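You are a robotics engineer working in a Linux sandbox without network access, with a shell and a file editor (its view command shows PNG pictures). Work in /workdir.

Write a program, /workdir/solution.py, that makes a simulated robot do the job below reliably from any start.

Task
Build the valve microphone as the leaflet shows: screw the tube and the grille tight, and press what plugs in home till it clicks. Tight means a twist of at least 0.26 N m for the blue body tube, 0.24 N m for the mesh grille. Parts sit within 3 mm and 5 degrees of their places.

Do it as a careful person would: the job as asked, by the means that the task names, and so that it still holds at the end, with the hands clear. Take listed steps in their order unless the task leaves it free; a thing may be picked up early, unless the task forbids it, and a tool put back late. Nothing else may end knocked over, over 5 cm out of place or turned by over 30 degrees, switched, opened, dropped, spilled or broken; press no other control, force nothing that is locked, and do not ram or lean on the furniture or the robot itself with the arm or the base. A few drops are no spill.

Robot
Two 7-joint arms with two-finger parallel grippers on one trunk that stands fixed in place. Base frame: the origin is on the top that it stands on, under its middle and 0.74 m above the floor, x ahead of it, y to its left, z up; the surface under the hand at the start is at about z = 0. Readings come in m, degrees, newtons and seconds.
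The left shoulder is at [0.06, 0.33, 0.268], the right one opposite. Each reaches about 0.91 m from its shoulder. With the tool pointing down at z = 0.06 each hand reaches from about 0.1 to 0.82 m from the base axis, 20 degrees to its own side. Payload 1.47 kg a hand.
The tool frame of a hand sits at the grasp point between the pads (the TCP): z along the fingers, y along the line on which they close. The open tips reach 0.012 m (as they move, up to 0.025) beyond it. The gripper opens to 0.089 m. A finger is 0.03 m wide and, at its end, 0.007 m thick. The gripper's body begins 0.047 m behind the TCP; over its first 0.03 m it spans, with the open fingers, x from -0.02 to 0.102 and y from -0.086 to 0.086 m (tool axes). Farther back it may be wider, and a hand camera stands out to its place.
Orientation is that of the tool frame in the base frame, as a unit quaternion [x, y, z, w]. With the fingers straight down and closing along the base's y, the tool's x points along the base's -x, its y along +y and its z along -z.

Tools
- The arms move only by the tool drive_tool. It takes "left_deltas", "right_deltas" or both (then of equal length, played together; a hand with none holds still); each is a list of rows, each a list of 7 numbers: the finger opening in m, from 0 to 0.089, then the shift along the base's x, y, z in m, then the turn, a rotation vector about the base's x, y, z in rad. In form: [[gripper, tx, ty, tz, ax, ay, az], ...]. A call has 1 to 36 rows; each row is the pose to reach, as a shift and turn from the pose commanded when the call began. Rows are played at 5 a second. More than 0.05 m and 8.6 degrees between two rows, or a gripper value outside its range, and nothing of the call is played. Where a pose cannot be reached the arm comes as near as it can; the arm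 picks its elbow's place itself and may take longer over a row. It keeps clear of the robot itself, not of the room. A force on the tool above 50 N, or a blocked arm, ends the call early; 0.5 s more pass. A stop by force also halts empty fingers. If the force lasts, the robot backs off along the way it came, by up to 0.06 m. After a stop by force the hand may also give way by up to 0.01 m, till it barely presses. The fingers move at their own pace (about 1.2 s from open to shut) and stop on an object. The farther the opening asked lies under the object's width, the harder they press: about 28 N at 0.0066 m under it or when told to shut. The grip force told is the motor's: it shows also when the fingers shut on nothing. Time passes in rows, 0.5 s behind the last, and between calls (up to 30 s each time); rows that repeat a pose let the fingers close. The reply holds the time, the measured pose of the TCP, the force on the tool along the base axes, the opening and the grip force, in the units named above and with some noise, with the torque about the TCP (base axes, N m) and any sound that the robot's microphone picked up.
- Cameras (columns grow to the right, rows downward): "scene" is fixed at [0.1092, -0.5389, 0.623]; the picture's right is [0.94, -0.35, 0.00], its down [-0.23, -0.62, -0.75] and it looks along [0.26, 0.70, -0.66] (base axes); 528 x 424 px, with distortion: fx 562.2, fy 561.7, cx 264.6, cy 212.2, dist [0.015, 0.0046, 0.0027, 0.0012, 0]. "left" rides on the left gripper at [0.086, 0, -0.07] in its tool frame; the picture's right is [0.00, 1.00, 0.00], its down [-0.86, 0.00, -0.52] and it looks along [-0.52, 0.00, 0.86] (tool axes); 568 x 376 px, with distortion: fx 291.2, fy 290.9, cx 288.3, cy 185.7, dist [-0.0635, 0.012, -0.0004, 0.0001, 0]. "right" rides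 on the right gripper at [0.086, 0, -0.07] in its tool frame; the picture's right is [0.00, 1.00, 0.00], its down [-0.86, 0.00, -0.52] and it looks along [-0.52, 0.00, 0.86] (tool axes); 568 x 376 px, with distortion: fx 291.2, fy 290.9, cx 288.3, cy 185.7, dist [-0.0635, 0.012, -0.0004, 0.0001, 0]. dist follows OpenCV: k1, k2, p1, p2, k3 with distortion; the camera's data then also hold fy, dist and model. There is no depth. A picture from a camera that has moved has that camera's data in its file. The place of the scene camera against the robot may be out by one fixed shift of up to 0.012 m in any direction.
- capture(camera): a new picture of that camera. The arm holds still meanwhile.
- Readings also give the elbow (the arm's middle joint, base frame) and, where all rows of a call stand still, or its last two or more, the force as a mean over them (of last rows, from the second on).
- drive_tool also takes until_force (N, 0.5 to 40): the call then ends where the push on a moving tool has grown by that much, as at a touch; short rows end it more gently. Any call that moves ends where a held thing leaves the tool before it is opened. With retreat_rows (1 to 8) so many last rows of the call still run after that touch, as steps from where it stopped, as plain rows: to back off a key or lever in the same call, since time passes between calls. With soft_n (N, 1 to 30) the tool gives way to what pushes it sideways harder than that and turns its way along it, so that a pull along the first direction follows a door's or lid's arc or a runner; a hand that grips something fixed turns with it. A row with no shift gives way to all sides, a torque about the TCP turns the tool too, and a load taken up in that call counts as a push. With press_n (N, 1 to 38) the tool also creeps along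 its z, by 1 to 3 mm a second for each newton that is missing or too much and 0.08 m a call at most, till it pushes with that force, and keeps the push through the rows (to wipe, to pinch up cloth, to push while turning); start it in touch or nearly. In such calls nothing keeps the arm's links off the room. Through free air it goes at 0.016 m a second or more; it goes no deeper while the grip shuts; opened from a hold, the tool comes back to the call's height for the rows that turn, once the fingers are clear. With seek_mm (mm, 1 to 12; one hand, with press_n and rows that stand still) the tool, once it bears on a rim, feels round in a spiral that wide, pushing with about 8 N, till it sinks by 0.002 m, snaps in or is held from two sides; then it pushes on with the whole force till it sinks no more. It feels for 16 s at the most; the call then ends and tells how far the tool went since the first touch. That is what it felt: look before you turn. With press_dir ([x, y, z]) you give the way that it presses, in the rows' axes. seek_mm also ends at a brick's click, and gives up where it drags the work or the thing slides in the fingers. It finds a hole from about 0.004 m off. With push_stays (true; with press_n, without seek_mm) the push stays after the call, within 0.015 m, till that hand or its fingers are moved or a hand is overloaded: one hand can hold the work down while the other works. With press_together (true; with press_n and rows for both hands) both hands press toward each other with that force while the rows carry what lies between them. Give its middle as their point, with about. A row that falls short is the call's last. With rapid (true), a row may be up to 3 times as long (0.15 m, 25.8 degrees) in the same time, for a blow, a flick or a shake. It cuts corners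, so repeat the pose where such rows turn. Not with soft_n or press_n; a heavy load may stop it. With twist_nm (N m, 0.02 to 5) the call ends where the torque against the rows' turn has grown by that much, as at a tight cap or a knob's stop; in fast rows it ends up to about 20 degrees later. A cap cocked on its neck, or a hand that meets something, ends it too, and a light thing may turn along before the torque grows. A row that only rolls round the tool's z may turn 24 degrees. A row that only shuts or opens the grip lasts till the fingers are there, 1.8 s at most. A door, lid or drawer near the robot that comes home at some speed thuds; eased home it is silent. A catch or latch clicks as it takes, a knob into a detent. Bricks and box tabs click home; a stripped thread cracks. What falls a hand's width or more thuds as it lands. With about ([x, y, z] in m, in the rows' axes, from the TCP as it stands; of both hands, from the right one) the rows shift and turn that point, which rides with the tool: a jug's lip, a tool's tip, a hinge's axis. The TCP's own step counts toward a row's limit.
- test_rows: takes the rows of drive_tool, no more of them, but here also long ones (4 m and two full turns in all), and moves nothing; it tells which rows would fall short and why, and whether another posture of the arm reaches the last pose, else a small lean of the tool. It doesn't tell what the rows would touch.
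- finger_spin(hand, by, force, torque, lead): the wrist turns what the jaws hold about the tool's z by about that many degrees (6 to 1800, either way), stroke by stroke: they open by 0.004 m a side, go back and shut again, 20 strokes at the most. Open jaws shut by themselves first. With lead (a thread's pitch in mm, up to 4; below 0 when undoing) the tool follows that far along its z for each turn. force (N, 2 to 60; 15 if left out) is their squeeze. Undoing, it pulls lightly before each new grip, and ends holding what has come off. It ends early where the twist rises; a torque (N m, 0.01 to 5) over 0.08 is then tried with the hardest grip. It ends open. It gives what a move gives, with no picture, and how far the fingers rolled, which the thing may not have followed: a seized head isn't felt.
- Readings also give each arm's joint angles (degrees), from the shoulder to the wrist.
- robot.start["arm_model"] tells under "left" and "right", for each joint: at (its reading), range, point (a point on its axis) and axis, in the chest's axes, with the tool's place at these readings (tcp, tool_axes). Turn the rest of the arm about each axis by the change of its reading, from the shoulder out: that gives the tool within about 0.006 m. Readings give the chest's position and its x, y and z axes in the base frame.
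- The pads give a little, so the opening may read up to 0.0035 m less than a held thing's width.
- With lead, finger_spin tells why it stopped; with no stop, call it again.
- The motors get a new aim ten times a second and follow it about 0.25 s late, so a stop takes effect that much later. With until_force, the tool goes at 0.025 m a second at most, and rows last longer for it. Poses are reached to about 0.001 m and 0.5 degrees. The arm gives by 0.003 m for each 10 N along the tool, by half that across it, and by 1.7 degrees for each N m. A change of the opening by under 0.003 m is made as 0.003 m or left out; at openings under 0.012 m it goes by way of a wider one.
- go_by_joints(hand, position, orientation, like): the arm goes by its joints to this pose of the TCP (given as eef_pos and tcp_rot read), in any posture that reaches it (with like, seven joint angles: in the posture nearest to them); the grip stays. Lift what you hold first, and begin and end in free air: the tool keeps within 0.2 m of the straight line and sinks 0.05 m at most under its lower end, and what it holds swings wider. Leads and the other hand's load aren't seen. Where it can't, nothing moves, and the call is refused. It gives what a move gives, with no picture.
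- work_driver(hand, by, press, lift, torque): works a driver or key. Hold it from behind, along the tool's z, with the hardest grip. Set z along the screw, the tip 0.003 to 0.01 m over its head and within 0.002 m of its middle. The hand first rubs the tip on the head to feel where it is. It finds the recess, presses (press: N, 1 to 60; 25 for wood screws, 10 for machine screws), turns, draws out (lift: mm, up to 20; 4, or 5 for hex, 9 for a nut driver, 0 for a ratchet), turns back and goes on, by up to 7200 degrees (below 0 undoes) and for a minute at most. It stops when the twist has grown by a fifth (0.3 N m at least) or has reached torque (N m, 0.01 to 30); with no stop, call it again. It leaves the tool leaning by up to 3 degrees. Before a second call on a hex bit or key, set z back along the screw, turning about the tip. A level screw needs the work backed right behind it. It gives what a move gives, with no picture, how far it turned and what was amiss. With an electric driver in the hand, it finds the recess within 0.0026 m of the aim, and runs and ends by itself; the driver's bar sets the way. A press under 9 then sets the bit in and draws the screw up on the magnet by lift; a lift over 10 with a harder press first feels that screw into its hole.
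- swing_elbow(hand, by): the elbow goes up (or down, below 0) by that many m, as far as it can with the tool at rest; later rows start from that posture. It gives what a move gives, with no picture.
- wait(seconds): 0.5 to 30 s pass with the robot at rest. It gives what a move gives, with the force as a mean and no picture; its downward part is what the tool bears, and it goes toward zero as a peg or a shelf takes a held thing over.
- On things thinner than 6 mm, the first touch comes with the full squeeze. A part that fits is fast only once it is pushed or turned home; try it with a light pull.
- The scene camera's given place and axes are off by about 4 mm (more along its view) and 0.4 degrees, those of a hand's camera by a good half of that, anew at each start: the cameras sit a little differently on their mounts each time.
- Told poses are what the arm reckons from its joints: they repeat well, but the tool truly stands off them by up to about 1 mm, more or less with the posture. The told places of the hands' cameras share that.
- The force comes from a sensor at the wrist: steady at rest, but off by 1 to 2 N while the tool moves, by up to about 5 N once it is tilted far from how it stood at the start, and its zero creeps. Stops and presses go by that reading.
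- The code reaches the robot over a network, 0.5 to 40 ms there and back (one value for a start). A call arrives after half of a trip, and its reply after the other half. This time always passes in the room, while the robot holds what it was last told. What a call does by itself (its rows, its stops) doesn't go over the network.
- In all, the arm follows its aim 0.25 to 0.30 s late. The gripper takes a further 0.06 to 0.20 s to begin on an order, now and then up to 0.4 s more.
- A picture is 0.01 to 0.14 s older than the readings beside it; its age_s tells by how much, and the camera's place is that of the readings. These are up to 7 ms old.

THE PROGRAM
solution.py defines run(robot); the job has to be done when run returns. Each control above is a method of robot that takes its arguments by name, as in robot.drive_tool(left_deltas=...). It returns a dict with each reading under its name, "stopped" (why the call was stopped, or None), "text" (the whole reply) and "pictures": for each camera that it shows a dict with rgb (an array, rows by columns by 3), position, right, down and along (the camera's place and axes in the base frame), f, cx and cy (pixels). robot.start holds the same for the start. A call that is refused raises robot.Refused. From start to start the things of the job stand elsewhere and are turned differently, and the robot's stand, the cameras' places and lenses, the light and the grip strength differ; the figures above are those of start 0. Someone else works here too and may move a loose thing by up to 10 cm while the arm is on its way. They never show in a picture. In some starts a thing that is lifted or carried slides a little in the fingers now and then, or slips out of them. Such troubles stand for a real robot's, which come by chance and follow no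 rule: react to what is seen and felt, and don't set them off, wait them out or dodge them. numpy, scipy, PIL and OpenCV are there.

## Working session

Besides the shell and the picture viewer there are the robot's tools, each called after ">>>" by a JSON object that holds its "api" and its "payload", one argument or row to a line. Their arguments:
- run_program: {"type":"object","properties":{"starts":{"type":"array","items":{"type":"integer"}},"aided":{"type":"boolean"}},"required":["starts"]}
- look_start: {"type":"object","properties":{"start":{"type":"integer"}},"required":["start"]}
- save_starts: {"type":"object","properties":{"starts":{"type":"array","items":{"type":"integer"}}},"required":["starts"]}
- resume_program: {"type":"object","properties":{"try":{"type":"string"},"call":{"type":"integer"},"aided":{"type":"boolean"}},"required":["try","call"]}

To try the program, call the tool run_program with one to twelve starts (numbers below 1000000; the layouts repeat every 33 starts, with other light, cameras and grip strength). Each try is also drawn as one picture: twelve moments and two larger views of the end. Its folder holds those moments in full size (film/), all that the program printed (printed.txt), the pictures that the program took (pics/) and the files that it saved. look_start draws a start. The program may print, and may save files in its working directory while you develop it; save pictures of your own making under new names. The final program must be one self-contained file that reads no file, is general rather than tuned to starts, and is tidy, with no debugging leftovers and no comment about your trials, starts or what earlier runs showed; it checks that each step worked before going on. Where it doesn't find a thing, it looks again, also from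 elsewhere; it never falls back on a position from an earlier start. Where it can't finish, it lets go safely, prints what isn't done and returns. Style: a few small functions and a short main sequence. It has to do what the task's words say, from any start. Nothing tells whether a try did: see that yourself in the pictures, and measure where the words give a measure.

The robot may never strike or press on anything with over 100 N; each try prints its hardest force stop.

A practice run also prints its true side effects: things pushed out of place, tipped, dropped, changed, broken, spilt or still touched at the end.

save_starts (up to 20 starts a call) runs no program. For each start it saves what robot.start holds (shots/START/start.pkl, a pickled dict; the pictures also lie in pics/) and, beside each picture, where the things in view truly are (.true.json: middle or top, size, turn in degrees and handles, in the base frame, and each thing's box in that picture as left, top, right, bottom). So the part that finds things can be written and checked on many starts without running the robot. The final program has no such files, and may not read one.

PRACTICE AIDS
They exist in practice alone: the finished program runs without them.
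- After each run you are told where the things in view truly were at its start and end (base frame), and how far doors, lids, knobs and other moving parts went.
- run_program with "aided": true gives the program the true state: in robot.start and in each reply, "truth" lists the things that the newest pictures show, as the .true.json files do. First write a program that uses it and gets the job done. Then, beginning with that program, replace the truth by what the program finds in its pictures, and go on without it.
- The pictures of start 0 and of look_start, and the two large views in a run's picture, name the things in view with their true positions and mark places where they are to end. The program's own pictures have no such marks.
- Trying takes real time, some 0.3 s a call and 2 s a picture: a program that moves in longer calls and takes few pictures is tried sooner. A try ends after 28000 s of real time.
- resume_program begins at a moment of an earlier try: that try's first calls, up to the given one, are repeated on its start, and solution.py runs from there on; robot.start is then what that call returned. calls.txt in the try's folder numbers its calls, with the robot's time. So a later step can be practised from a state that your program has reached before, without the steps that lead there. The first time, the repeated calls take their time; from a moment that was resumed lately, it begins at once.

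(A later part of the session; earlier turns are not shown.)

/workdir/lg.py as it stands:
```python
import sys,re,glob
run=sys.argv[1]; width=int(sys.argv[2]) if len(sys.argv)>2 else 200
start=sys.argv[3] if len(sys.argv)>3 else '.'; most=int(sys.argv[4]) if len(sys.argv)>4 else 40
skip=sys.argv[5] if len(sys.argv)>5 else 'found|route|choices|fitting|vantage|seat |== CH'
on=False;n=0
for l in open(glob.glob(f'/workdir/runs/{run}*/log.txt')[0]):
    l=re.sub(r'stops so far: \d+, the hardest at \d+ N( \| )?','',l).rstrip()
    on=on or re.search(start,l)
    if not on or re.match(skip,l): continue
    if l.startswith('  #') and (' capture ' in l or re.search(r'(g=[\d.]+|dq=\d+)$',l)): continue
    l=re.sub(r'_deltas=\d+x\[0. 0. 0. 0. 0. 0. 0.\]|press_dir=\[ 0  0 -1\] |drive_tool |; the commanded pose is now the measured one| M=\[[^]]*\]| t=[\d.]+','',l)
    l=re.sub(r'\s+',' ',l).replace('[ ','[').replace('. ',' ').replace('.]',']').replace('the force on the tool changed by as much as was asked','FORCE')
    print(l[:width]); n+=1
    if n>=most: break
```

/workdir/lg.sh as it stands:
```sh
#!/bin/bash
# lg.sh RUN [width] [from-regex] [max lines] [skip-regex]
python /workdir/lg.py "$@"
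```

```bash
cd /workdir; cat src/15_paints.py src/30_vision.py src/40_finding.py
```

```text
# ---------------------------------------------------------------- colours

WOOD = [0.26, 0.39, 4.8]
# Each paint is a mixture of tones: share, mean colour and its spread, all in hundredths.
PAINTS = {
    "wood": [[53, 27, 38, 477, 2, 3, 25], [41, 23, 32, 500, 2, 3, 19], [6, 32, 45, 430, 3, 3, 32]],
    "beige": [[91, 18, 35, 502, 2, 2, 19], [9, 21, 38, 457, 2, 2, 24]],
    "purple": [[97, 19, -20, 468, 2, 2, 20], [3, 22, -17, 424, 3, 3, 33]],
    "slate": [[88, 6, 5, 428, 4, 5, 36], [12, 18, 22, 397, 6, 8, 51]],
    "steel": [[64, 13, 14, 428, 6, 8, 46], [26, 6, 9, 503, 5, 6, 38], [9, 24, 28, 399, 6, 8, 52]],
    "red": [[69, 84, 29, 415, 22, 9, 47], [31, 47, 13, 476, 22, 6, 31]],
    "black": [[56, 10, 7, 412, 5, 8, 47], [44, 19, 5, 357, 6, 18, 43]],
    "white": [[66, 6, 11, 523, 4, 6, 29], [34, 15, 25, 444, 6, 8, 34]],
    "brass": [[49, 10, 27, 497, 5, 10, 36], [42, 23, 52, 457, 7, 18, 45], [9, 38, 72, 419, 7, 31, 31]],
    "copper": [[41, 56, 64, 449, 6, 7, 29], [40, 66, 80, 422, 5, 9, 24], [19, 41, 50, 465, 6, 7, 43]],
    "gold": [[51, 36, 87, 434, 8, 23, 36], [49, 23, 62, 490, 7, 15, 27]],
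    "glass": [[63, 18, 26, 454, 4, 6, 33], [37, 10, 13, 462, 5, 6, 28]],
    "core": [[100, 11, 16, 449, 6, 9, 32]],
    "green": [[45, -86, 60, 426, 16, 6, 26], [28, -43, 43, 449, 14, 10, 29], [27, -7, 39, 487, 12, 24, 38]],
    "rubber": [[83, 58, 52, 464, 9, 8, 29], [17, 79, 82, 403, 8, 13, 38]],
    "blue": [[56, -45, -19, 441, 10, 5, 26], [31, -10, -8, 428, 11, 10, 40], [13, 13, 18, 407, 7, 10, 41]],
    "ivory": [[62, 9, 14, 511, 5, 8, 31], [38, 18, 5, 432, 5, 12, 36]],
    "foil": [[43, 28, 96, 461, 5, 13, 35], [42, 7, 55, 527, 7, 20, 19], [16, 29, 30, 422, 10, 18, 40]],
    "mesh": [[71, 13, 12, 436, 5, 7, 32], [29, 22, 29, 414, 4, 7, 33]],
}


# ---------------------------------------------------------------- seeing

SWELL = 0.3  # pixels by which all of a thing's edges may seem to lie farther out or in


def colours(rgb):
    """Redness, yellowness and lightness of each pixel, all as logarithms."""
    return np.log(rgb + np.float32(8)) @ np.float32([[1, 0, 1 / 3], [-1, 1, 1 / 3], [0, -1, 1 / 3]])


def colour_cast(picture):
    """The camera's cast in this light, as a factor for each channel, judged by the table's wood."""
    seen = colours(picture["rgb"]).reshape(-1, 3)
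    wood = seen[(np.abs(seen - WOOD) < [0.14, 0.18, 0.7]).all(1)]
    red, yellow, _ = np.median(np.r_[wood, [WOOD] * 500], axis=0) - WOOD
    return np.exp([red, 0, -yellow])


class View:
    """A hand camera's picture, with the place that it was taken from."""

    def __init__(self, picture, pose, fingers, cast):
        self.pose, self.fingers = pose, fingers
        self.focal = np.array([picture["f"], picture["fy"]])
        self.centre = np.array([picture["cx"], picture["cy"]])
        self.dist = picture["dist"]
        self.rgb = cv2.GaussianBlur(picture["rgb"].astype(np.float32), (0, 0), 0.6) / np.float32(cast)
        self.size = np.array(self.rgb.shape[1::-1])
        self.colours = colours(self.rgb)
        self.grounds = {paint: self._density(paint) for paint in ("wood", "beige", "purple")}
        self.strange = 0.01 + 0.1 * self._density("steel")
        self.blind = self.covered(fingers)
        self.maps = {}

    def pixels(self, points):
        """Pixels of points given in the camera's axes."""
        depth = np.maximum(points[..., 2], 0.001)
        x, y = np.clip(points[..., 0] / depth, -1.5, 1.5), np.clip(points[..., 1] / depth, -1.5, 1.5)
        r2 = x * x + y * y
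        k1, k2, p1, p2, _ = self.dist
        scale = 1 + r2 * (k1 + k2 * r2) + 2 * (p2 * x + p1 * y)
        (fx, fy), (cx, cy) = self.focal.tolist(), self.centre.tolist()
        return np.stack([cx + fx * (x * scale + p2 * r2), cy + fy * (y * scale + p1 * r2)], axis=-1)

    def project(self, points):
        return self.pixels(apply(inv(self.pose).astype(points.dtype), points))

    def ground(self, pixels, z):
        """The points at height z that these pixels show."""
        xy = (np.asarray(pixels, float) - self.centre) / self.focal
        xy = cv2.undistortPoints(xy.reshape(-1, 1, 2), np.eye(3), np.array(self.dist))[:, 0]
        rays = np.c_[xy, np.ones(len(xy))] @ self.pose[:3, :3].T
        return self.pose[:3, 3] + rays * (z - self.pose[2, 3]) / np.minimum(rays[:, 2:], -0.05)

    def shows(self, pixels, margin=2):
        return ((pixels > margin) & (pixels < self.size - 1 - margin)).all(-1)

    def covered(self, shapes):
        """The pixels that these shapes cover, and the picture's border."""
        mask = np.ones(self.size[::-1], np.uint8)
        mask[1:-1, 1:-1] = 0
        for shape in shapes:
            points = apply(inv(self.pose), skin(shape, shape.half.max() / 5))
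            if (points[:, 2] > 0.02).sum() > 2:
                hull = cv2.convexHull(np.int32(np.rint(self.pixels(points[points[:, 2] > 0.02]))))
                cv2.polylines(cv2.fillConvexPoly(mask, hull, 1), [hull], True, 1, 4)
        return mask > 0

    def without(self, shapes):
        """The same view, blind where these shapes stand."""
        view = copy(self)
        view.blind = self.blind | self.covered(shapes)
        return view

    def _density(self, paint):
        total = 0
        for share, *tone in np.float32(PAINTS[paint]) / 100:
            mean, sd = np.reshape(tone, (2, 3))
            total = total + share / sd.prod() / 16 * np.exp(-0.5 * np.square((self.colours - mean) / sd) @ np.ones(3, np.float32))
        return total

    def likeness(self, paint):
        """For each pixel, from 0 to 1, how much more it looks like this paint than like the table or a board."""
        if paint not in self.maps:
            density = self._density(paint)
            self.maps[paint] = density / (density + self.strange + sum(d for p, d in self.grounds.items() if p != paint))
        return self.maps[paint]


def sample(image, pixels):
    flat = pixels.reshape(-1, pixels.shape[-2], 2).astype(np.float32)
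    values = cv2.remap(image, flat, None, cv2.INTER_LINEAR, borderMode=cv2.BORDER_REPLICATE)
    return values.reshape(pixels.shape[:-1] + image.shape[2:])


class Sight:
    """The edges that some shapes should show in one view, and the picture's contrast across them."""

    def __init__(self, view, shapes, to_camera, screen, reach):
        eye = inv(to_camera)[:3, 3]
        spacings = [4 * norm(s.pose[:3, 3] - eye) / view.focal[0] * max(1, s.half.max() / 0.03) for s in shapes]
        lines = [outline(s, eye, spacing) for s, spacing in zip(shapes, spacings)]
        owner = np.repeat(np.arange(len(shapes)), [line.shape[1] for line in lines])
        points, way, inward = np.concatenate(lines, axis=1)
        at, ahead, inside = (view.pixels(apply(to_camera, points + 1e-4 * d)) for d in (0, way, inward))
        keep = view.shows(at, 3)
        opaque = [s for s in shapes + placed(screen, inv(to_camera) @ inv(view.pose)) if s.paint != "glass"]
        keep[keep] = ~Solid(opaque).hides(points[keep], eye)
        along = unit(ahead - at)[keep]
        normal = along @ [[0, 1], [-1, 0]]
        self.view, self.points, self.at, self.owner = view, points[keep], at[keep], owner[keep]
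        self.normal = normal * np.where((normal * (inside - at)[keep]).sum(1) > 0, -1, 1)[:, None]
        self.offsets = np.arange(-reach, reach + 0.1, 0.5)
        self.contrast = np.zeros((0, len(self.offsets)))
        if keep.any():
            self.contrast = self._contrast([s.paint for s in shapes], along)

    def _contrast(self, paints, along):
        offsets = np.arange(self.offsets[0] - 4, self.offsets[-1] + 4.1, 0.5)
        line = self.at[:, None] + offsets[:, None] * self.normal[:, None]
        strip = line + np.array([-1.2, 0, 1.2])[:, None, None, None] * along[:, None]
        rgb = sample(self.view.rgb, strip).mean(0)[:, 6:-6]
        change, level = rgb[:, 4:] - rgb[:, :-4], (rgb[:, 4:] + rgb[:, :-4]) / 2 + 10
        shading = unit(level) * (change * unit(level)).sum(2, keepdims=True)
        contrast = norm(2.5 * (change - shading) + shading, axis=2) / (cv2.blur(norm(level, axis=2), (9, 1)) + 30)
        for k in np.unique(self.owner):
            like = cv2.blur(sample(self.view.likeness(paints[k]), strip[:, self.owner == k]).mean(0), (5, 1))
            within, beyond = 0.3 + 0.7 * like[:, 4:-12], 1 - 0.7 * like[:, 14:-2]
            contrast[self.owner == k] *= within * beyond / beyond.max(1, keepdims=True)
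        return contrast

    def slide(self, to_camera):
        """How many pixels each edge point has moved outward if the shapes stand at this pose."""
        return ((self.view.pixels(apply(to_camera, self.points)) - self.at) * self.normal).sum(1)


def align(targets, doubt, reaches=(8, 3, 2), ties=None):
    """Fits unknowns of the given standard deviations so that edges lie where the pictures show them.

    Each target is (view, shapes, a function from the unknowns to the shapes' pose in the camera, other shapes
    in the way); ties(unknowns) should come near zero too. Returns the unknowns and each target's share of edges found."""
    doubt = np.asarray(doubt, float)
    x, identity = np.zeros(len(doubt)), np.eye(len(doubt))
    for reach in reaches:
        sights = [Sight(view, shapes, pose(x * doubt), screen, reach + 1) for view, shapes, pose, screen in targets]
        contrast = np.concatenate([s.contrast for s in sights])
        if len(contrast) < 6:
            return x * doubt, np.zeros(len(targets))
        owner = np.repeat(np.eye(len(targets)), [len(s.at) for s in sights], axis=0)
        J = np.concatenate([np.array([s.slide(t[2]((x + 0.01 * e) * doubt)) for e in identity]).T / 0.01
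                            for s, t in zip(sights, targets)])
        step = np.r_[best_overlap(J, contrast, x, reach) if reach > 3 else 0 * x, np.zeros(len(targets))]
        J = np.c_[J, SWELL * owner]
        slack, K = np.zeros(1), np.zeros((1, len(step)))
        if ties and reach <= 3:
            slack = ties(x * doubt)
            K = np.array([(ties((x + 0.05 * e) * doubt) - slack) / 0.05 for e in identity] + [0 * slack] * len(targets)).T
        for blur in (1.5, 1.0, 0.7, 0.7):
            offset, strength = nearest_edges(contrast, sights[0].offsets, J @ step, blur)
            weight, hold = strength / (1 + ((offset - J @ step) / blur) ** 2) ** 2, 1 / (1 + ((slack + K @ step) / 4) ** 2)
            step = np.linalg.solve(J.T * weight @ J + K.T * hold @ K + np.eye(len(step)),
                                   J.T @ (weight * offset) - K.T @ (hold * slack) - np.r_[x, np.zeros(len(targets))])
        x = x + step[:len(x)]
    return x * doubt, (strength * np.exp(-(offset - J @ step) ** 2 / 1.5)) @ owner / (owner.sum(0) + 6 / len(targets))


def best_overlap(J, contrast, x, reach):
    """A random search for the step that lays the most edge points on contrast."""
    random = np.random.default_rng(0)
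    rows = random.permutation(len(J))[:400]
    table = cv2.GaussianBlur(contrast[rows] / (contrast[rows] + 0.15), (7, 1), 1.5)
    table[:, [0, -1]] = np.median(table, axis=1, keepdims=True)
    J, middle = J[rows], table.shape[1] // 2
    gains, ways = np.linalg.eigh(J.T @ J / len(J))
    scale = ways * np.minimum(1.2, 0.4 * reach / np.sqrt(np.abs(gains) + 1e-9))
    steps = np.zeros((1, len(x)))
    for width, keep in ((1, 40), (0.4, 20), (0.2, 8), (0.1, 1)):
        parents = steps[random.integers(len(steps), size=1000)]
        steps = np.r_[steps, parents + width * random.normal(size=parents.shape) @ scale.T]
        columns = np.clip(np.rint(2 * steps @ J.T).astype(int) + middle, 0, 2 * middle)
        merit = table[np.arange(len(J)), columns].mean(1) - 0.002 * ((x + steps) ** 2).sum(1)
        steps = steps[np.argsort(-merit)[:keep]]
    return steps[0]


def nearest_edges(contrast, offsets, expected, blur):
    """For each edge point the offset of the best peak of contrast near the expected one, and its strength."""
    left, middle, right = contrast[:, :-2], contrast[:, 1:-1], contrast[:, 2:]
    peaks = offsets[1:-1] + 0.25 * np.clip((left - right) / np.minimum(left - 2 * middle + right, -1e-9), -1, 1)
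    strength = np.where((middle >= left) & (middle > right), middle ** 2 / (middle ** 2 + 0.1 ** 2), 0)
    best = (strength * np.exp(-0.5 * ((peaks - expected[:, None]) / (1.5 * blur)) ** 2)).argmax(1)
    rows = np.arange(len(best))
    return peaks[rows, best], strength[rows, best]


def fit(shapes, T, views, doubt, others=(), reaches=(8, 3, 2), ties=None):
    """The pose near T at which the shapes match the views, and the share of their edges found.

    The doubt holds three shifts in mm and three turns in degrees along the shapes' own axes."""
    pivot = shift(*middle_of(shapes))

    def moved(x):
        return T @ nudge(pivot, x) @ inv(pivot)

    targets = [(v, shapes, lambda x, back=inv(v.pose): back @ moved(x), v.fingers + list(others)) for v in views]
    x, found = align(targets, spans(doubt), reaches, ties and (lambda x: ties(moved(x))))
    return moved(x), found @ found / (found.sum() + 1e-9)


def refit(shapes, T, views, doubt, others=()):
    """Like fit, for a thing that may also have moved by several times the doubt."""
    near = fit(shapes, T, views, doubt, others)
    far = fit(shapes, T, views, np.multiply(doubt, np.where(np.array(doubt) > 1, 4, 1)), others, (26, 12, 6, 3, 2))
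    return far if far[1] > near[1] + 0.06 else near


def spans(*doubts):
    return np.concatenate([np.r_[np.array(d[:3]) * MM, np.radians(d[3:])] for d in doubts]) + 1e-7


def middle_of(shapes):
    return np.average([s.pose[:3, 3] for s in shapes], axis=0, weights=[s.half.prod() for s in shapes])




# ---------------------------------------------------------------- finding things

RANDOM = np.random.default_rng(0)
TABLE = np.array([[0.10, -0.66], [0.56, 0.72]])
FLAT = ("beige board", "purple board", "base")


@cache
def surface(name, glass=True):
    """Points on a thing's outside, and for each the number of the shape that it lies on."""
    shapes = [s for s in SHAPES[name] if glass or s.paint != "glass"]
    patches = [skin(s, max(0.0015, s.half.max() / 12)) for s in shapes]
    points, owner = np.concatenate(patches), np.repeat(np.arange(len(shapes)), [len(p) for p in patches])
    outside = Solid(shapes).distance(points) > -0.00005
    return points[outside], owner[outside]


@cache
def resting(name, way):
    """The pose of a thing that stands (way 0), lies (1) or stands on its head (2) with its middle over the origin."""
    T = turn("y", 90 * way)
    points = apply(T, surface(name)[0])
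    return shift(*-(points.min(0) + points.max(0))[:2] / 2, -points[:, 2].min()) @ T


@cache
def probes(name, way):
    """Pairs of a point that shows on a resting thing and a point in the air beside it, and the shapes that they belong to."""
    T, (points, owner) = resting(name, way), surface(name, glass=False)
    points, shapes = apply(T, points), placed(SHAPES[name][:owner.max() + 1], T)
    seen = ~Solid(shapes).hides(points, RANDOM.normal([0, 0, 0.4], 0.12, points.shape))
    area = np.array([max(0.0015, s.half.max() / 12) ** 2 for s in shapes]) * np.bincount(owner, seen)
    weight = seen * np.sqrt(area)[owner] / np.bincount(owner, seen).clip(1)[owner]
    on = RANDOM.choice(len(points), 90, p=weight / weight.sum())
    on[:8] = RANDOM.choice(np.flatnonzero(seen & (owner == area.argmax())), 8)
    painted = np.flatnonzero(np.array([s.paint != "wood" for s in shapes])[owner])
    around = RANDOM.uniform(points.min(0) - 0.01, points.max(0) + 0.01, (20000, 3))
    gap, nearest = KDTree(points[painted, :2]).query(around[:, :2])
    around[:, 2] = np.minimum(points[painted[nearest], 2], points[seen, 2].mean())
    beside = np.flatnonzero((np.abs(gap - 0.0065) < 0.003) & (Solid(shapes).distance(around) > 0.001))[:90]
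    return apply(inv(T), np.stack([points[on], around[beside]], axis=1)), np.c_[owner[on], owner[painted[nearest[beside]]]]


def colour_match(name, way, poses, views, count=None):
    """For each pose, from -1 to 1: how much more the thing's paints show on it than beside it."""
    points, owner = (x[:count] for x in probes(name, way))
    points = apply(poses.astype(np.float32), np.float32(points).reshape(-1, 3))
    total, seen, least = np.zeros((3,) + points.shape[:2], np.float32)
    for view in views:
        column, row = np.moveaxis(np.clip(view.project(points) + 0.5, 0, view.size - 1).astype(int), -1, 0)
        like = np.array([view.likeness(s.paint) for s in SHAPES[name]])[owner.ravel(), row, column]
        shown = ~view.blind[row, column]
        total, seen, least = total + like * shown, seen + shown, np.maximum(least, (1 - like) * shown)
    on, beside = (total - 0.5 * seen) / np.maximum(seen, 1), least - 0.5 * (seen > 0)
    return on[:, ::2].mean(1) + beside[:, 1::2].mean(1) * (count is None or count > 2)


def guesses(name, way, views, area):
    """The few poses in this area at which a resting thing best suits the colours, found by a narrowing random search."""
    loose = name not in FLAT
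    size = np.ptp(surface(name)[0], axis=0).max()
    spread = np.array([0.002 + size / 20, 0.002 + size / 20, 0.003 * loose, 0.3, 0.12 * loose, 0.12 * loose])

    def poses(x):
        T = np.tile(EYE, (len(x), 1, 1))
        T[:, :3, :3], T[:, :3, 3] = Rotation.from_euler("ZYX", x[:, 3:]).as_matrix(), x[:, :3]
        return T @ resting(name, way)

    def best(x, keep, count=None):
        merit = colour_match(name, way, poses(x), views, count) - ((x[:, 2] - 0.005 * loose) / 0.045) ** 2 - 0.3 * (x[:, 4:] ** 2).sum(1)
        merit += 0.04 * np.cos(x[:, 3]) * name.endswith("board") * (not loose)
        return x[np.argsort(-merit)[:keep]]

    def thinned(x, apart, keep):
        close = norm(x[:, None, :2] - x[:, :2], axis=2) < apart
        return x[np.tril(close, -1).sum(1) < keep]

    count = int(np.ptp(area, axis=0).prod() * (3e5 if loose else 3e4)) + 2000
    x = RANDOM.uniform(np.r_[area[0], 0, 0, 0, 0], np.r_[area[1], 0.009 * loose, 2 * np.pi, 0, 0], (count, 6))
    x = best(best(best(x, count // 6, 2), count // 60 + 200, 10), 300)
    for width in (1.2, 1, 1, 0.7, 0.5, 0.4, 0.25):
        x = thinned(x, 0.03, 8)[:40]
        young = np.repeat(x, 16, axis=0)
        young += width * spread * RANDOM.normal(size=young.shape)
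        young[::4, 3] += RANDOM.integers(1, 4, len(young) // 4) * np.pi / 2 * (width > 0.4)
        x = best(np.r_[x, young], 300)
    return poses(thinned(x, 0.03, 1)[:3])


def ways(name):
    return (0,) if name in FLAT or "ring" in name else (0, 1, 2) if name in ("tube", "grille") else (0, 1)


def way_of(T):
    return int(np.round(np.arccos(np.clip(T[2, 2], -1, 1)) / (np.pi / 2)))


def shapes_of(poses, but=()):
    return [s for name, T in poses.items() if name not in but for s in placed(SHAPES[name], T)]


def holder(name, known):
    """The pose of a part that stands in its holder, if it has one on a known board."""
    board, x, y = HOLDERS.get(name, (None, 0, 0))
    return known[board] @ shift(x * MM, y * MM, 0.009) if board in known else None


def settle(name, T, views, known):
    """Fits a thing that rests near T, among the known ones, to the views. Gives its pose and a merit from 0 to 1."""
    views = [v for v in views if v.shows(v.project(apply(T, middle_of(SHAPES[name])[None])), -20)[0]]
    others, stand = shapes_of(known, [name]), holder(name, known)
    if not views:
        return T, 0.0
    if name in FLAT:
        T, found = fit(SHAPES[name], T, views, (4, 4, 0.3, 0, 0, 6), tall(others))
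    elif stand is not None and way_of(T) == 0 and norm((T - stand)[:3, 3]) < 0.007:
        board = placed(SHAPES[HOLDERS[name][0]], inv(stand) @ known[HOLDERS[name][0]])
        stand, _ = fit(SHAPES[name] + board, stand, views, (1.5, 1.5, 0.5, 0, 0, 0.5), tall(others), (5, 3))
        T, found = fit(SHAPES[name], stand, views, (0.5, 0.5, 0.3, 0.7, 0.7, 3), tall(others), (3, 2))
        return T, 2 * colour_match(name, 0, T[None], views)[0] * np.sqrt(found)
    else:
        T, found = fit(SHAPES[name], T, views, (3, 3, 3, 6, 6, 6), tall(others), ties=support(name, T, others))
    return T, np.sqrt(max(colour_match(name, way_of(T), T[None], views)[0], 0) * found) - 0.15 * (stand is not None and way_of(T) == 0)


def support(name, T, others):
    """A function of a thing's pose that is zero where the thing touches something on every side of its middle."""
    points = surface(name)[0]
    offsets = (points - middle_of(SHAPES[name])) @ T[:3, :3].T
    level = frame([0, 0, 0], UP, T[:3, 2] + 0.1 * T[:3, 0])[:3, :2]
    sides = np.r_[level.T, -level.T] @ offsets.T > -0.002
    solid = Solid(list(others) + [bar("wood", 4000, 4000, -50, 0)])

    def gaps(pose):
        return np.where(sides, solid.distance(apply(pose, points)), 1).min(1) / 0.0006

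    return gaps


def tall(shapes):
    return [s for s in shapes if s.pose[2, 3] + s.half.max() * (s.half[2] > 0.006) > 0.025]


def search(name, views, known, area=TABLE, hints=()):
    """The pose and merit of a thing that rests in this area, in its holder, where it was or at one of the hints."""
    views = [view.without(tall(shapes_of(known, [name]))) for view in views]
    options = [(colour_match(name, way, T[None], views)[0], T) for way in ways(name) for T in guesses(name, way, views, area)]
    options.sort(key=lambda option: -option[0])
    poses = [T for match, T in options[:4] if match > options[0][0] - 0.25] + [holder(name, known), known.get(name), *hints]
    return max((settle(name, T, views, known) for T in poses if T is not None), key=lambda result: result[1])


def turn_base(T, views, built):
    """The pose and merit of the base, which stands near T and bears these shapes, from all the ways that it may be turned."""
    views = [v for v in views if v.shows(v.project(T[None, :3, 3] + 0.05 * UP), 20)[0]]
    if not views:
        return T, 0.0
    plain = [s for s in built if s.round and norm(s.pose[:2, 3]) < 0.005]
    marks = [s for s in built if not s.round or norm(s.pose[:2, 3]) >= 0.005]
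    T, _ = fit(plain, T, views, (4, 4, 0.3, 0, 0, 0))

    def merit(pose):
        contrast = np.concatenate([Sight(v, marks, inv(v.pose) @ pose, v.fingers + placed(plain, T), 2).contrast.max(1) for v in views])
        return (contrast ** 2 / (contrast ** 2 + 0.04)).sum() / (len(contrast) + 5)

    return fit(built, max((T @ turn("z", yaw) for yaw in range(0, 360, 4)), key=merit), views, (2, 2, 0.3, 0, 0, 3), reaches=(4, 2))
```

```bash
cd /workdir; sed -i "s/^    on=on or/    l=re.sub(r'( \\\\| )?hardest press of base[^|]*','',l).rstrip()\n    on=on or/" lg.py; ./lg.sh 018_start6 230 'DONE circuit' 90
```

```text
DONE circuit board c=[295.2 -50.6 126 ] tilt=0.3 TRUE [295 -50 125] tilt=0 yaw=-90.0
 #340 go_by_joints hand=left -> p=[320.1 -49.5 381 ] F=[-0.2 1.1 0.7] w=28.9 g=0.0 q=[30 34 11 58 37 131 -125] dq=3 head pan, tilt: [-6.7, 61.3]
 #341 go_by_joints hand=left -> p=[465.2 98.9 363.5] F=[-0.5 0.6 0.2] w=28.9 g=0.0 q=[9 26 8 66 28 120 -94] dq=2 head pan, tilt: [-6.7, 61.3]
 #342 go_by_joints hand=left -> p=[530.6 312.4 357 ] F=[-0.3 0.8 0.5] w=28.9 g=0.0 q=[-12 18 4 74 19 110 -63] dq=0 head pan, tilt: [-6.7, 61.3]
 #343 go_by_joints hand=left -> p=[486.3 539.1 363.2] F=[-0.7 0.8 0.3] w=28.9 g=0.0 q=[-33 9 2 83 10 99 -31] dq=0 head pan, tilt: [-6.7, 61.3]
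 #344 go_by_joints hand=left -> p=[334.6 722 380.1] F=[-0.1 0.5 0.5] w=28.9 g=0.2 q=[-43 1 -12 91 0 88 0] dq=12 head pan, tilt: [-6.7, 61.3]
 #345 go_by_joints hand=left -> p=[335.4 723 331.5] F=[-0.5 0.3 0.3] w=28.9 g=0.0 q=[-43 0 -12 100 -0 80 0] dq=12 head pan, tilt: [-6.7, 61.3]
 #346 go_by_joints hand=right -> p=[371.7 -174.7 219.8] F=[1.6 0.1 -1.2] w=88.9 g=0.0 q=[-5 12 4 118 39 104 -63] dq=0 head pan, tilt: [-6.7, 61.3]
 #347 go_by_joints hand=right -> p=[425.6 -32.9 175.6] F=[0.4 0.5 -0.1] w=88.9 g=0.0 q=[29 23 3 95 15 88 -83] dq=2 head pan, tilt: [-6.7, 61.3]
 #348 go_by_joints hand=right -> p=[370 235 219.9] F=[0.7 -0.5 0.1] w=88.9 g=0.2 q=[63 34 1 72 -10 72 -103] dq=2 head pan, tilt: [-6.7, 61.3]
 #349 go_by_joints hand=right -> p=[370.6 235.2 123 ] F=[0.5 -0.1 -0.4] w=88.9 g=0.1 q=[63 38 2 82 -12 58 -100] dq=3 head pan, tilt: [-6.7, 61.3]
 #350 wait seconds=0.5 -> p=[370.6 235 123.1] F=[0.34 -0.15 -0.28] w=88.9 g=0.1 head pan, tilt: [-6.7, 61.3]
looked for rubber ring 0.87 c=[402.9 230.1 12.1] tilt=0.4 TRUE [403 232 13] tilt=0 yaw=-143.0
 #352 go_by_joints hand=right -> p=[358.8 265.8 118.9] F=[0.4 -0.8 0.1] w=88.9 g=0.1 q=[68 47 -2 66 -10 68 -78] dq=1 head pan, tilt: [-6.7, 61.3]
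 #352 REFUSED go_by_joints {'hand': 'right'}: it found no way there; nothing moved
 #353 go_by_joints hand=right -> p=[360.8 266.8 101.2] F=[0.3 -0.5 0.2] w=88.9 g=0.1 q=[72 57 -2 54 -22 79 -70] dq=1 head pan, tilt: [-6.7, 61.3]
 #353 REFUSED go_by_joints {'hand': 'right'}: it found no way there; nothing moved
 #354 go_by_joints hand=right -> p=[362.5 265.3 98.3] F=[0.1 -0.9 0.4] w=88.9 g=0.0 q=[76 62 -5 47 -25 84 -67] dq=2 head pan, tilt: [-6.7, 61.3]
 #354 REFUSED go_by_joints {'hand': 'right'}: it found no way there; nothing moved
 #354 REFUSED go_by_joints {'hand': 'right'}: it found no way there; nothing moved
 #354 REFUSED go_by_joints {'hand': 'right'}: it found no way there; nothing moved
 #354 REFUSED go_by_joints {'hand': 'right'}: it found no way there; nothing moved
TROUBLE the right arm found no way
 #355 go_by_joints hand=right -> p=[346.6 219.5 342.8] F=[1.1 -1.5 -0.3] w=88.9 g=0.0 q=[77 60 -28 10 -6 116 -89] dq=3 head pan, tilt: [-6.7, 61.3]
 #356 go_by_joints hand=right -> p=[521.5 7.4 368.9] F=[0.5 -0.6 0.4] w=88.9 g=0.1 q=[52 45 -22 30 -6 117 -27] dq=2 head pan, tilt: [-6.7, 61.3]
 #357 go_by_joints hand=right -> p=[551.9 -216.6 382.8] F=[0.4 0 0.7] w=88.9 g=0.2 q=[28 28 -15 54 -7 117 34] dq=0 head pan, tilt: [-6.7, 61.3]
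 #358 go_by_joints hand=right -> p=[476 -387 387.8] F=[0.6 0.3 0.5] w=88.9 g=0.1 q=[4 12 -7 75 -9 117 96] dq=1 head pan, tilt: [-6.7, 61.3]
 #359 go_by_joints hand=right -> p=[346.5 -479.8 380.2] F=[0.8 0.8 -0.3] w=88.9 g=0.1 q=[-21 -5 2 97 -11 117 159] dq=0 head pan, tilt: [-6.7, 61.3]
 #360 go_by_joints hand=right -> p=[347.1 -480 254.9] F=[1 0.6 -0.4] w=88.9 g=0.0 q=[-21 -5 1 117 -10 97 162] dq=0 head pan, tilt: [-6.7, 61.3]
 #361 wait seconds=0.5 -> p=[346.9 -480.1 255 ] F=[0.66 0.44 -0.42] w=88.9 g=0.0 head pan, tilt: [-6.7, 61.3]
 #363 go_by_joints hand=right -> p=[347 -480.2 255 ] F=[0.7 0.5 -0.4] w=88.9 g=0.1 q=[-21 -5 1 117 -10 97 162] dq=1 head pan, tilt: [-6.7, 61.3]
 #364 go_by_joints hand=right -> p=[358.1 -432.4 265 ] F=[0.8 0.4 0.1] w=88.9 g=0.1 q=[-5 -8 -7 118 -8 97 80] dq=6 head pan, tilt: [-6.7, 61.3]
 #365 go_by_joints hand=right -> p=[361.8 -385.4 268.9] F=[0.4 -0.2 0 ] w=88.9 g=0.0 q=[20 -11 -25 120 -8 98 -1] dq=2 head pan, tilt: [-6.7, 61.3]
 #366 go_by_joints hand=right -> p=[357.8 -337.3 266.4] F=[0.4 0.3 -0.2] w=88.9 g=0.1 q=[42 -14 -38 121 -6 98 -82] dq=3 head pan, tilt: [-6.7, 61.3]
 #367 go_by_joints hand=right -> p=[346.5 -289.9 255 ] F=[0.7 0.5 -0.1] w=88.9 g=0.0 q=[66 -17 -54 122 -6 99 -163] dq=2 head pan, tilt: [-6.7, 61.3]
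 #368 go_by_joints hand=right -> p=[346.4 -290 255 ] F=[0.2 0.3 -0.1] w=88.9 g=0.0 q=[42 -11 -34 122 -1 98 -170] dq=1 head pan, tilt: [-6.7, 61.3]
 #369 wait seconds=0.5 -> p=[346.4 -290.1 255.1] F=[0.35 0.22 -0.1 ] w=88.9 g=0.0 head pan, tilt: [-6.7, 61.3]
 #371 go_by_joints hand=right -> p=[346.6 -290.2 254.9] F=[0.5 0.5 -0.2] w=88.9 g=0.1 q=[66 -17 -55 122 -6 99 -163] dq=1 head pan, tilt: [-6.7, 61.3]
 #372 go_by_joints hand=right -> p=[357.1 -199.7 273.1] F=[0.4 0.2 0 ] w=88.9 g=0.0 q=[47 -8 -27 116 4 97 -158] dq=1 head pan, tilt: [-6.7, 61.3]
 #373 go_by_joints hand=right -> p=[346.8 -99.5 254.6] F=[1.1 0.5 -0.5] w=88.9 g=0.1 q=[50 2 -22 111 15 96 -154] dq=22 head pan, tilt: [-6.7, 61.3]
 #374 wait seconds=0.5 -> p=[346.5 -100 254.5] F=[0.69 0.33 -0.21] w=88.9 g=0.1 head pan, tilt: [-6.7, 61.3]
 #376 go_by_joints hand=right -> p=[442 -230.3 266.3] F=[0.4 0.5 -0.4] w=88.9 g=0.1 q=[39 2 -31 108 11 92 -116] dq=15 head pan, tilt: [-6.7, 61.3]
 #377 go_by_joints hand=right -> p=[478.1 -395.9 283.6] F=[0.2 0.2 -0.3] w=88.9 g=0.1 q=[27 1 -40 105 8 88 -77] dq=29 head pan, tilt: [-6.7, 61.3]
 #378 go_by_joints hand=right -> p=[442 -570.7 305.1] F=[0.7 -0.2 -0.2] w=88.9 g=0.0 q=[15 0 -49 103 4 84 -38] dq=44 head pan, tilt: [-6.7, 61.3]
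 #379 go_by_joints hand=right -> p=[335 -722.5 331.3] F=[0.4 -0.2 -0.2] w=88.9 g=0.0 q=[3 0 -58 100 0 80 -0] dq=58 head pan, tilt: [-6.7, 61.3]
 #380 go_by_joints hand=left -> p=[365 590.5 316.6] F=[-0.4 0.8 0.5] w=28.9 g=0.1 q=[-34 -3 -3 104 -5 94 80] dq=2 head pan, tilt: [-6.7, 61.3]
 #381 go_by_joints hand=left -> p=[346.7 479.9 320.3] F=[-0.7 1 0.2] w=28.9 g=0.0 q=[-27 -6 8 108 -10 107 160] dq=6 head pan, tilt: [-6.7, 61.3]
 #382 go_by_joints hand=left -> p=[346.3 480.4 254.9] F=[-0.5 0.9 0.1] w=28.9 g=0.0 q=[-27 -5 7 117 -10 97 161] dq=6 head pan, tilt: [-6.7, 61.3]
 #383 wait seconds=0.5 -> p=[335.1 -722.4 331.1] F=[0.4 0.17 -0.18] w=88.9 g=0.0 head pan, tilt: [-6.7, 61.3]
 #385 go_by_joints hand=left -> p=[358.2 433.7 266.3] F=[-0.8 1 0.6] w=28.9 g=0.0 q=[-5 -8 -7 118 -9 97 80] dq=1 head pan, tilt: [-6.7, 61.3]
 #386 go_by_joints hand=left -> p=[361.2 385.6 270 ] F=[-0.9 0.8 0.3] w=28.9 g=0.1 q=[20 -11 -24 120 -8 98 -1] dq=0 head pan, tilt: [-6.7, 61.3]
 #387 go_by_joints hand=left -> p=[358.2 337.4 267.7] F=[-0.4 1 0.3] w=28.9 g=0.1 q=[39 -14 -36 121 -6 98 -83] dq=5 head pan, tilt: [-6.7, 61.3]
 #388 go_by_joints hand=left -> p=[346.9 290.3 255.5] F=[-0.2 1 0.5] w=28.9 g=0.0 q=[66 -17 -55 122 -5 99 -164] dq=2 head pan, tilt: [-6.7, 61.3]
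 #389 go_by_joints hand=left -> p=[346.8 290 255.2] F=[-0.5 0.6 0.7] w=28.9 g=0.0 q=[42 -11 -34 122 -1 98 -170] dq=1 head pan, tilt: [-6.7, 61.3]
 #390 wait seconds=0.5 -> p=[335.1 -722.4 331.1] F=[0.39 0.13 -0.16] w=88.9 g=0.1 head pan, tilt: [-6.7, 61.3]
 #392 go_by_joints hand=left -> p=[347.1 290.1 255.9] F=[-0.3 1 0.2] w=28.9 g=0.1 q=[66 -17 -55 122 -6 99 -163] dq=1 head pan, tilt: [-6.7, 61.3]
 #393 go_by_joints hand=left -> p=[357.9 199.7 273.6] F=[-0.8 0.6 0.4] w=28.9 g=0.1 q=[47 -8 -27 116 4 97 -158] dq=1 head pan, tilt: [-6.7, 61.3]
 #394 go_by_joints hand=left -> p=[346.2 99.6 254.6] F=[-0.7 1 0.1] w=28.9 g=0.0 q=[51 2 -22 111 15 96 -154] dq=22 head pan, tilt: [-6.7, 61.3]
 #395 wait seconds=0.5 -> p=[335 -722.5 331.1] F=[0.19 0.04 -0.27] w=88.9 g=0.0 head pan, tilt: [-6.7, 61.3]
 #397 go_by_joints hand=left -> p=[346.2 100.6 320.4] F=[-0.4 0.8 0.5] w=28.9 g=0.0 q=[50 0 -22 102 15 106 -151] dq=1 head pan, tilt: [-6.7, 61.3]
 #398 go_by_joints hand=left -> p=[440.1 228.9 316 ] F=[-0.7 0.4 0.2] w=28.9 g=0.1 q=[38 0 -31 101 12 99 -114] dq=14 head pan, tilt: [-6.7, 61.3]
 #399 go_by_joints hand=left -> p=[476.3 394.8 316.1] F=[-0.9 0.3 0 ] w=28.9 g=0.1 q=[26 0 -40 101 8 93 -76] dq=28 head pan, tilt: [-6.7, 61.3]
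 #400 go_by_joints hand=left -> p=[440.8 569.9 321 ] F=[-0.5 0.6 0.2] w=28.9 g=0.1 q=[14 -0 -48 101 4 86 -38] dq=43 head pan, tilt: [-6.7, 61.3]
 #401 go_by_joints hand=left -> p=[334.9 722.4 330.8] F=[-0.8 0.9 0.3] w=28.9 g=0.1 q=[2 0 -57 100 -0 80 0] dq=57 head pan, tilt: [-6.7, 61.3]
 #402 go_by_joints hand=right -> p=[516.9 -519.1 360.4] F=[0.4 0.2 -0.2] w=88.9 g=0.1 q=[14 7 -39 88 2 88 -62] dq=5 head pan, tilt: [-6.7, 61.3]
 #403 go_by_joints hand=right -> p=[562.4 -244.1 366 ] F=[0.4 -0.2 0.1] w=88.9 g=0.0 q=[29 15 -23 75 4 98 -124] dq=6 head pan, tilt: [-6.7, 61.3]
 #404 go_by_joints hand=right -> p=[368.8 236.6 318.9] F=[0 -0.2 -0.1] w=88.9 g=0.0 q=[66 38 -3 50 -7 90 -106] dq=2 head pan, tilt: [-6.7, 61.3]
 #405 go_by_joints hand=right -> p=[369.3 236.5 123.9] F=[0.4 -0.7 0.4] w=88.9 g=0.1 q=[63 38 1 81 -11 59 -100] dq=2 head pan, tilt: [-6.7, 61.3]
 #406 wait seconds=0.5 -> p=[369.5 236.3 123.7] F=[0.35 -0.6 0.22] w=88.9 g=0.0 head pan, tilt: [-6.7, 61.3]
looked for rubber ring 0.87 c=[402.8 230.2 12.3] tilt=0.6 TRUE [403 232 13] tilt=0 yaw=-143.0
 #408 go_by_joints hand=right -> p=[370.8 255.4 102.1] F=[-0.1 -0.3 0.5] w=88.9 g=0.1 q=[70 52 -1 61 -22 75 -82] dq=1 head pan, tilt: [-6.7, 61.3]
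 #409 go_by_joints hand=right -> p=[360.7 263.3 96.9] F=[0.7 -0.9 0.3] w=88.9 g=0.0 q=[77 68 -4 39 -32 91 -64] dq=1 head pan, tilt: [-6.7, 61.3]
 #410 right_deltas=3x[67 0 0 0 0 0 0] -> p=[360.7 263.3 97 ] F=[0.66 -1.07 0.38] w=66.9 g=0.0 head pan, tilt: [-6.7, 61.3]
 #411 wait seconds=0.5 -> p=[360.7 263.3 97 ] F=[0.64 -1.06 0.37] w=66.9 g=0.1 head pan, tilt: [-6.7, 61.3]
seen rubber ring 0.74 0.89 2 c=[403 230.2 12.2] tilt=0.4 c=[403 230.3 12.3] tilt=0.4 TRUE [403 232 13] tilt=0 yaw=-143.0
 #413 go_by_joints hand=right -> p=[394.7 249.7 121.6] F=[0.3 -1.4 0.9] w=66.9 g=0.0 q=[73 65 -4 38 -29 92 -59] dq=1 head pan, tilt: [-6.7, 61.3]
 #414 go_by_joints hand=right -> p=[362.3 247.4 60.9] F=[-0.1 -1.2 0.1] w=66.9 g=0.1 q=[73 66 -2 45 -26 87 -50] dq=2 head pan, tilt: [-6.7, 61.3]
 #415 go_by_joints hand=right -> p=[386.2 243.4 58.4] F=[-0.1 -1 0.4] w=66.9 g=0.0 q=[75 64 -4 52 -34 82 -60] dq=0 head pan, tilt: [-6.7, 61.3]
 #416 wait seconds=0.5 -> p=[385.9 243.7 58.4] F=[0.08 -1.16 0.3 ] w=66.9 g=0.0 head pan, tilt: [-6.7, 61.3]
seen rubber ring 0.67 0.84 3 c=[402.8 230.6 12.8] tilt=0.5 c=[403.5 230.4 12.7] tilt=0.4 TRUE [403 232 13] tilt=0 yaw=-143.0
 #418 right_deltas=1x[67 4.86 -3.5 -6.74 -0.18 0.39 -0.15] -> p=[390.9 240.3 51.6] F=[0.5 -1.4 0.4] w=66.9 g=0.0 head pan, tilt: [-6.7, 61.3]
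 #419 right_deltas=11x[67 9.97 -8.04 -15.26 0.32 -0.05 -0.17] until_force=5 -> p=[400.9 231.9 36.8] F=[0.5 -1.3 0.6] w=66.9 g=0.1 head pan, tilt: [-6.7, 61.3]
 #420 right_deltas=3x[53.5 0 0 0 0 0 0 ] -> p=[400.8 231.9 37 ] F=[0.41 -1.12 0.49] w=54.0 g=0.1 head pan, tilt: [-6.7, 61.3]
 #421 right_deltas=8x[53.5 0 0 30 0 0 0 ] until_force=15 -> p=[400.6 232.1 67 ] F=[0.4 -1.2 0.7] w=54.0 g=0.0 head pan, tilt: [-6.7, 61.3]
 #422 wait seconds=0.5 -> p=[400.6 232 66.8] F=[0.49 -1.21 0.5 ] w=54.0 g=0.0 head pan, tilt: [-6.7, 61.3]
in hand rubber ring 0.13 c=[401.8 231.1 41.2] tilt=4.3 c=[402.4 230.7 42.8] tilt=0.4 TRUE [403 232 13] tilt=0 yaw=-143.0
 #424 go_by_joints hand=right -> p=[401.1 230.8 270 ] F=[0.2 -1 0.7] w=54.0 g=0.0 q=[76 62 -16 24 -25 105 -80] dq=4 head pan, tilt: [-6.7, 61.3]
 #425 go_by_joints hand=right -> p=[402.4 78.6 254.7] F=[0.3 -0.7 0.6] w=54.0 g=0.1 q=[62 40 -10 57 -10 110 -39] dq=0 head pan, tilt: [-6.7, 61.3]
 #426 go_by_joints hand=right -> p=[295.9 -48.9 270.2] F=[0.6 0 0.7] w=54.0 g=0.0 q=[47 17 1 92 2 116 4] dq=1 head pan, tilt: [-6.7, 61.3]
 #427 go_by_joints hand=right -> p=[296 -48.8 213.2] F=[0.8 -0.1 0.8] w=54.0 g=0.0 q=[47 19 1 98 2 108 3] dq=1 head pan, tilt: [-6.7, 61.3]
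```

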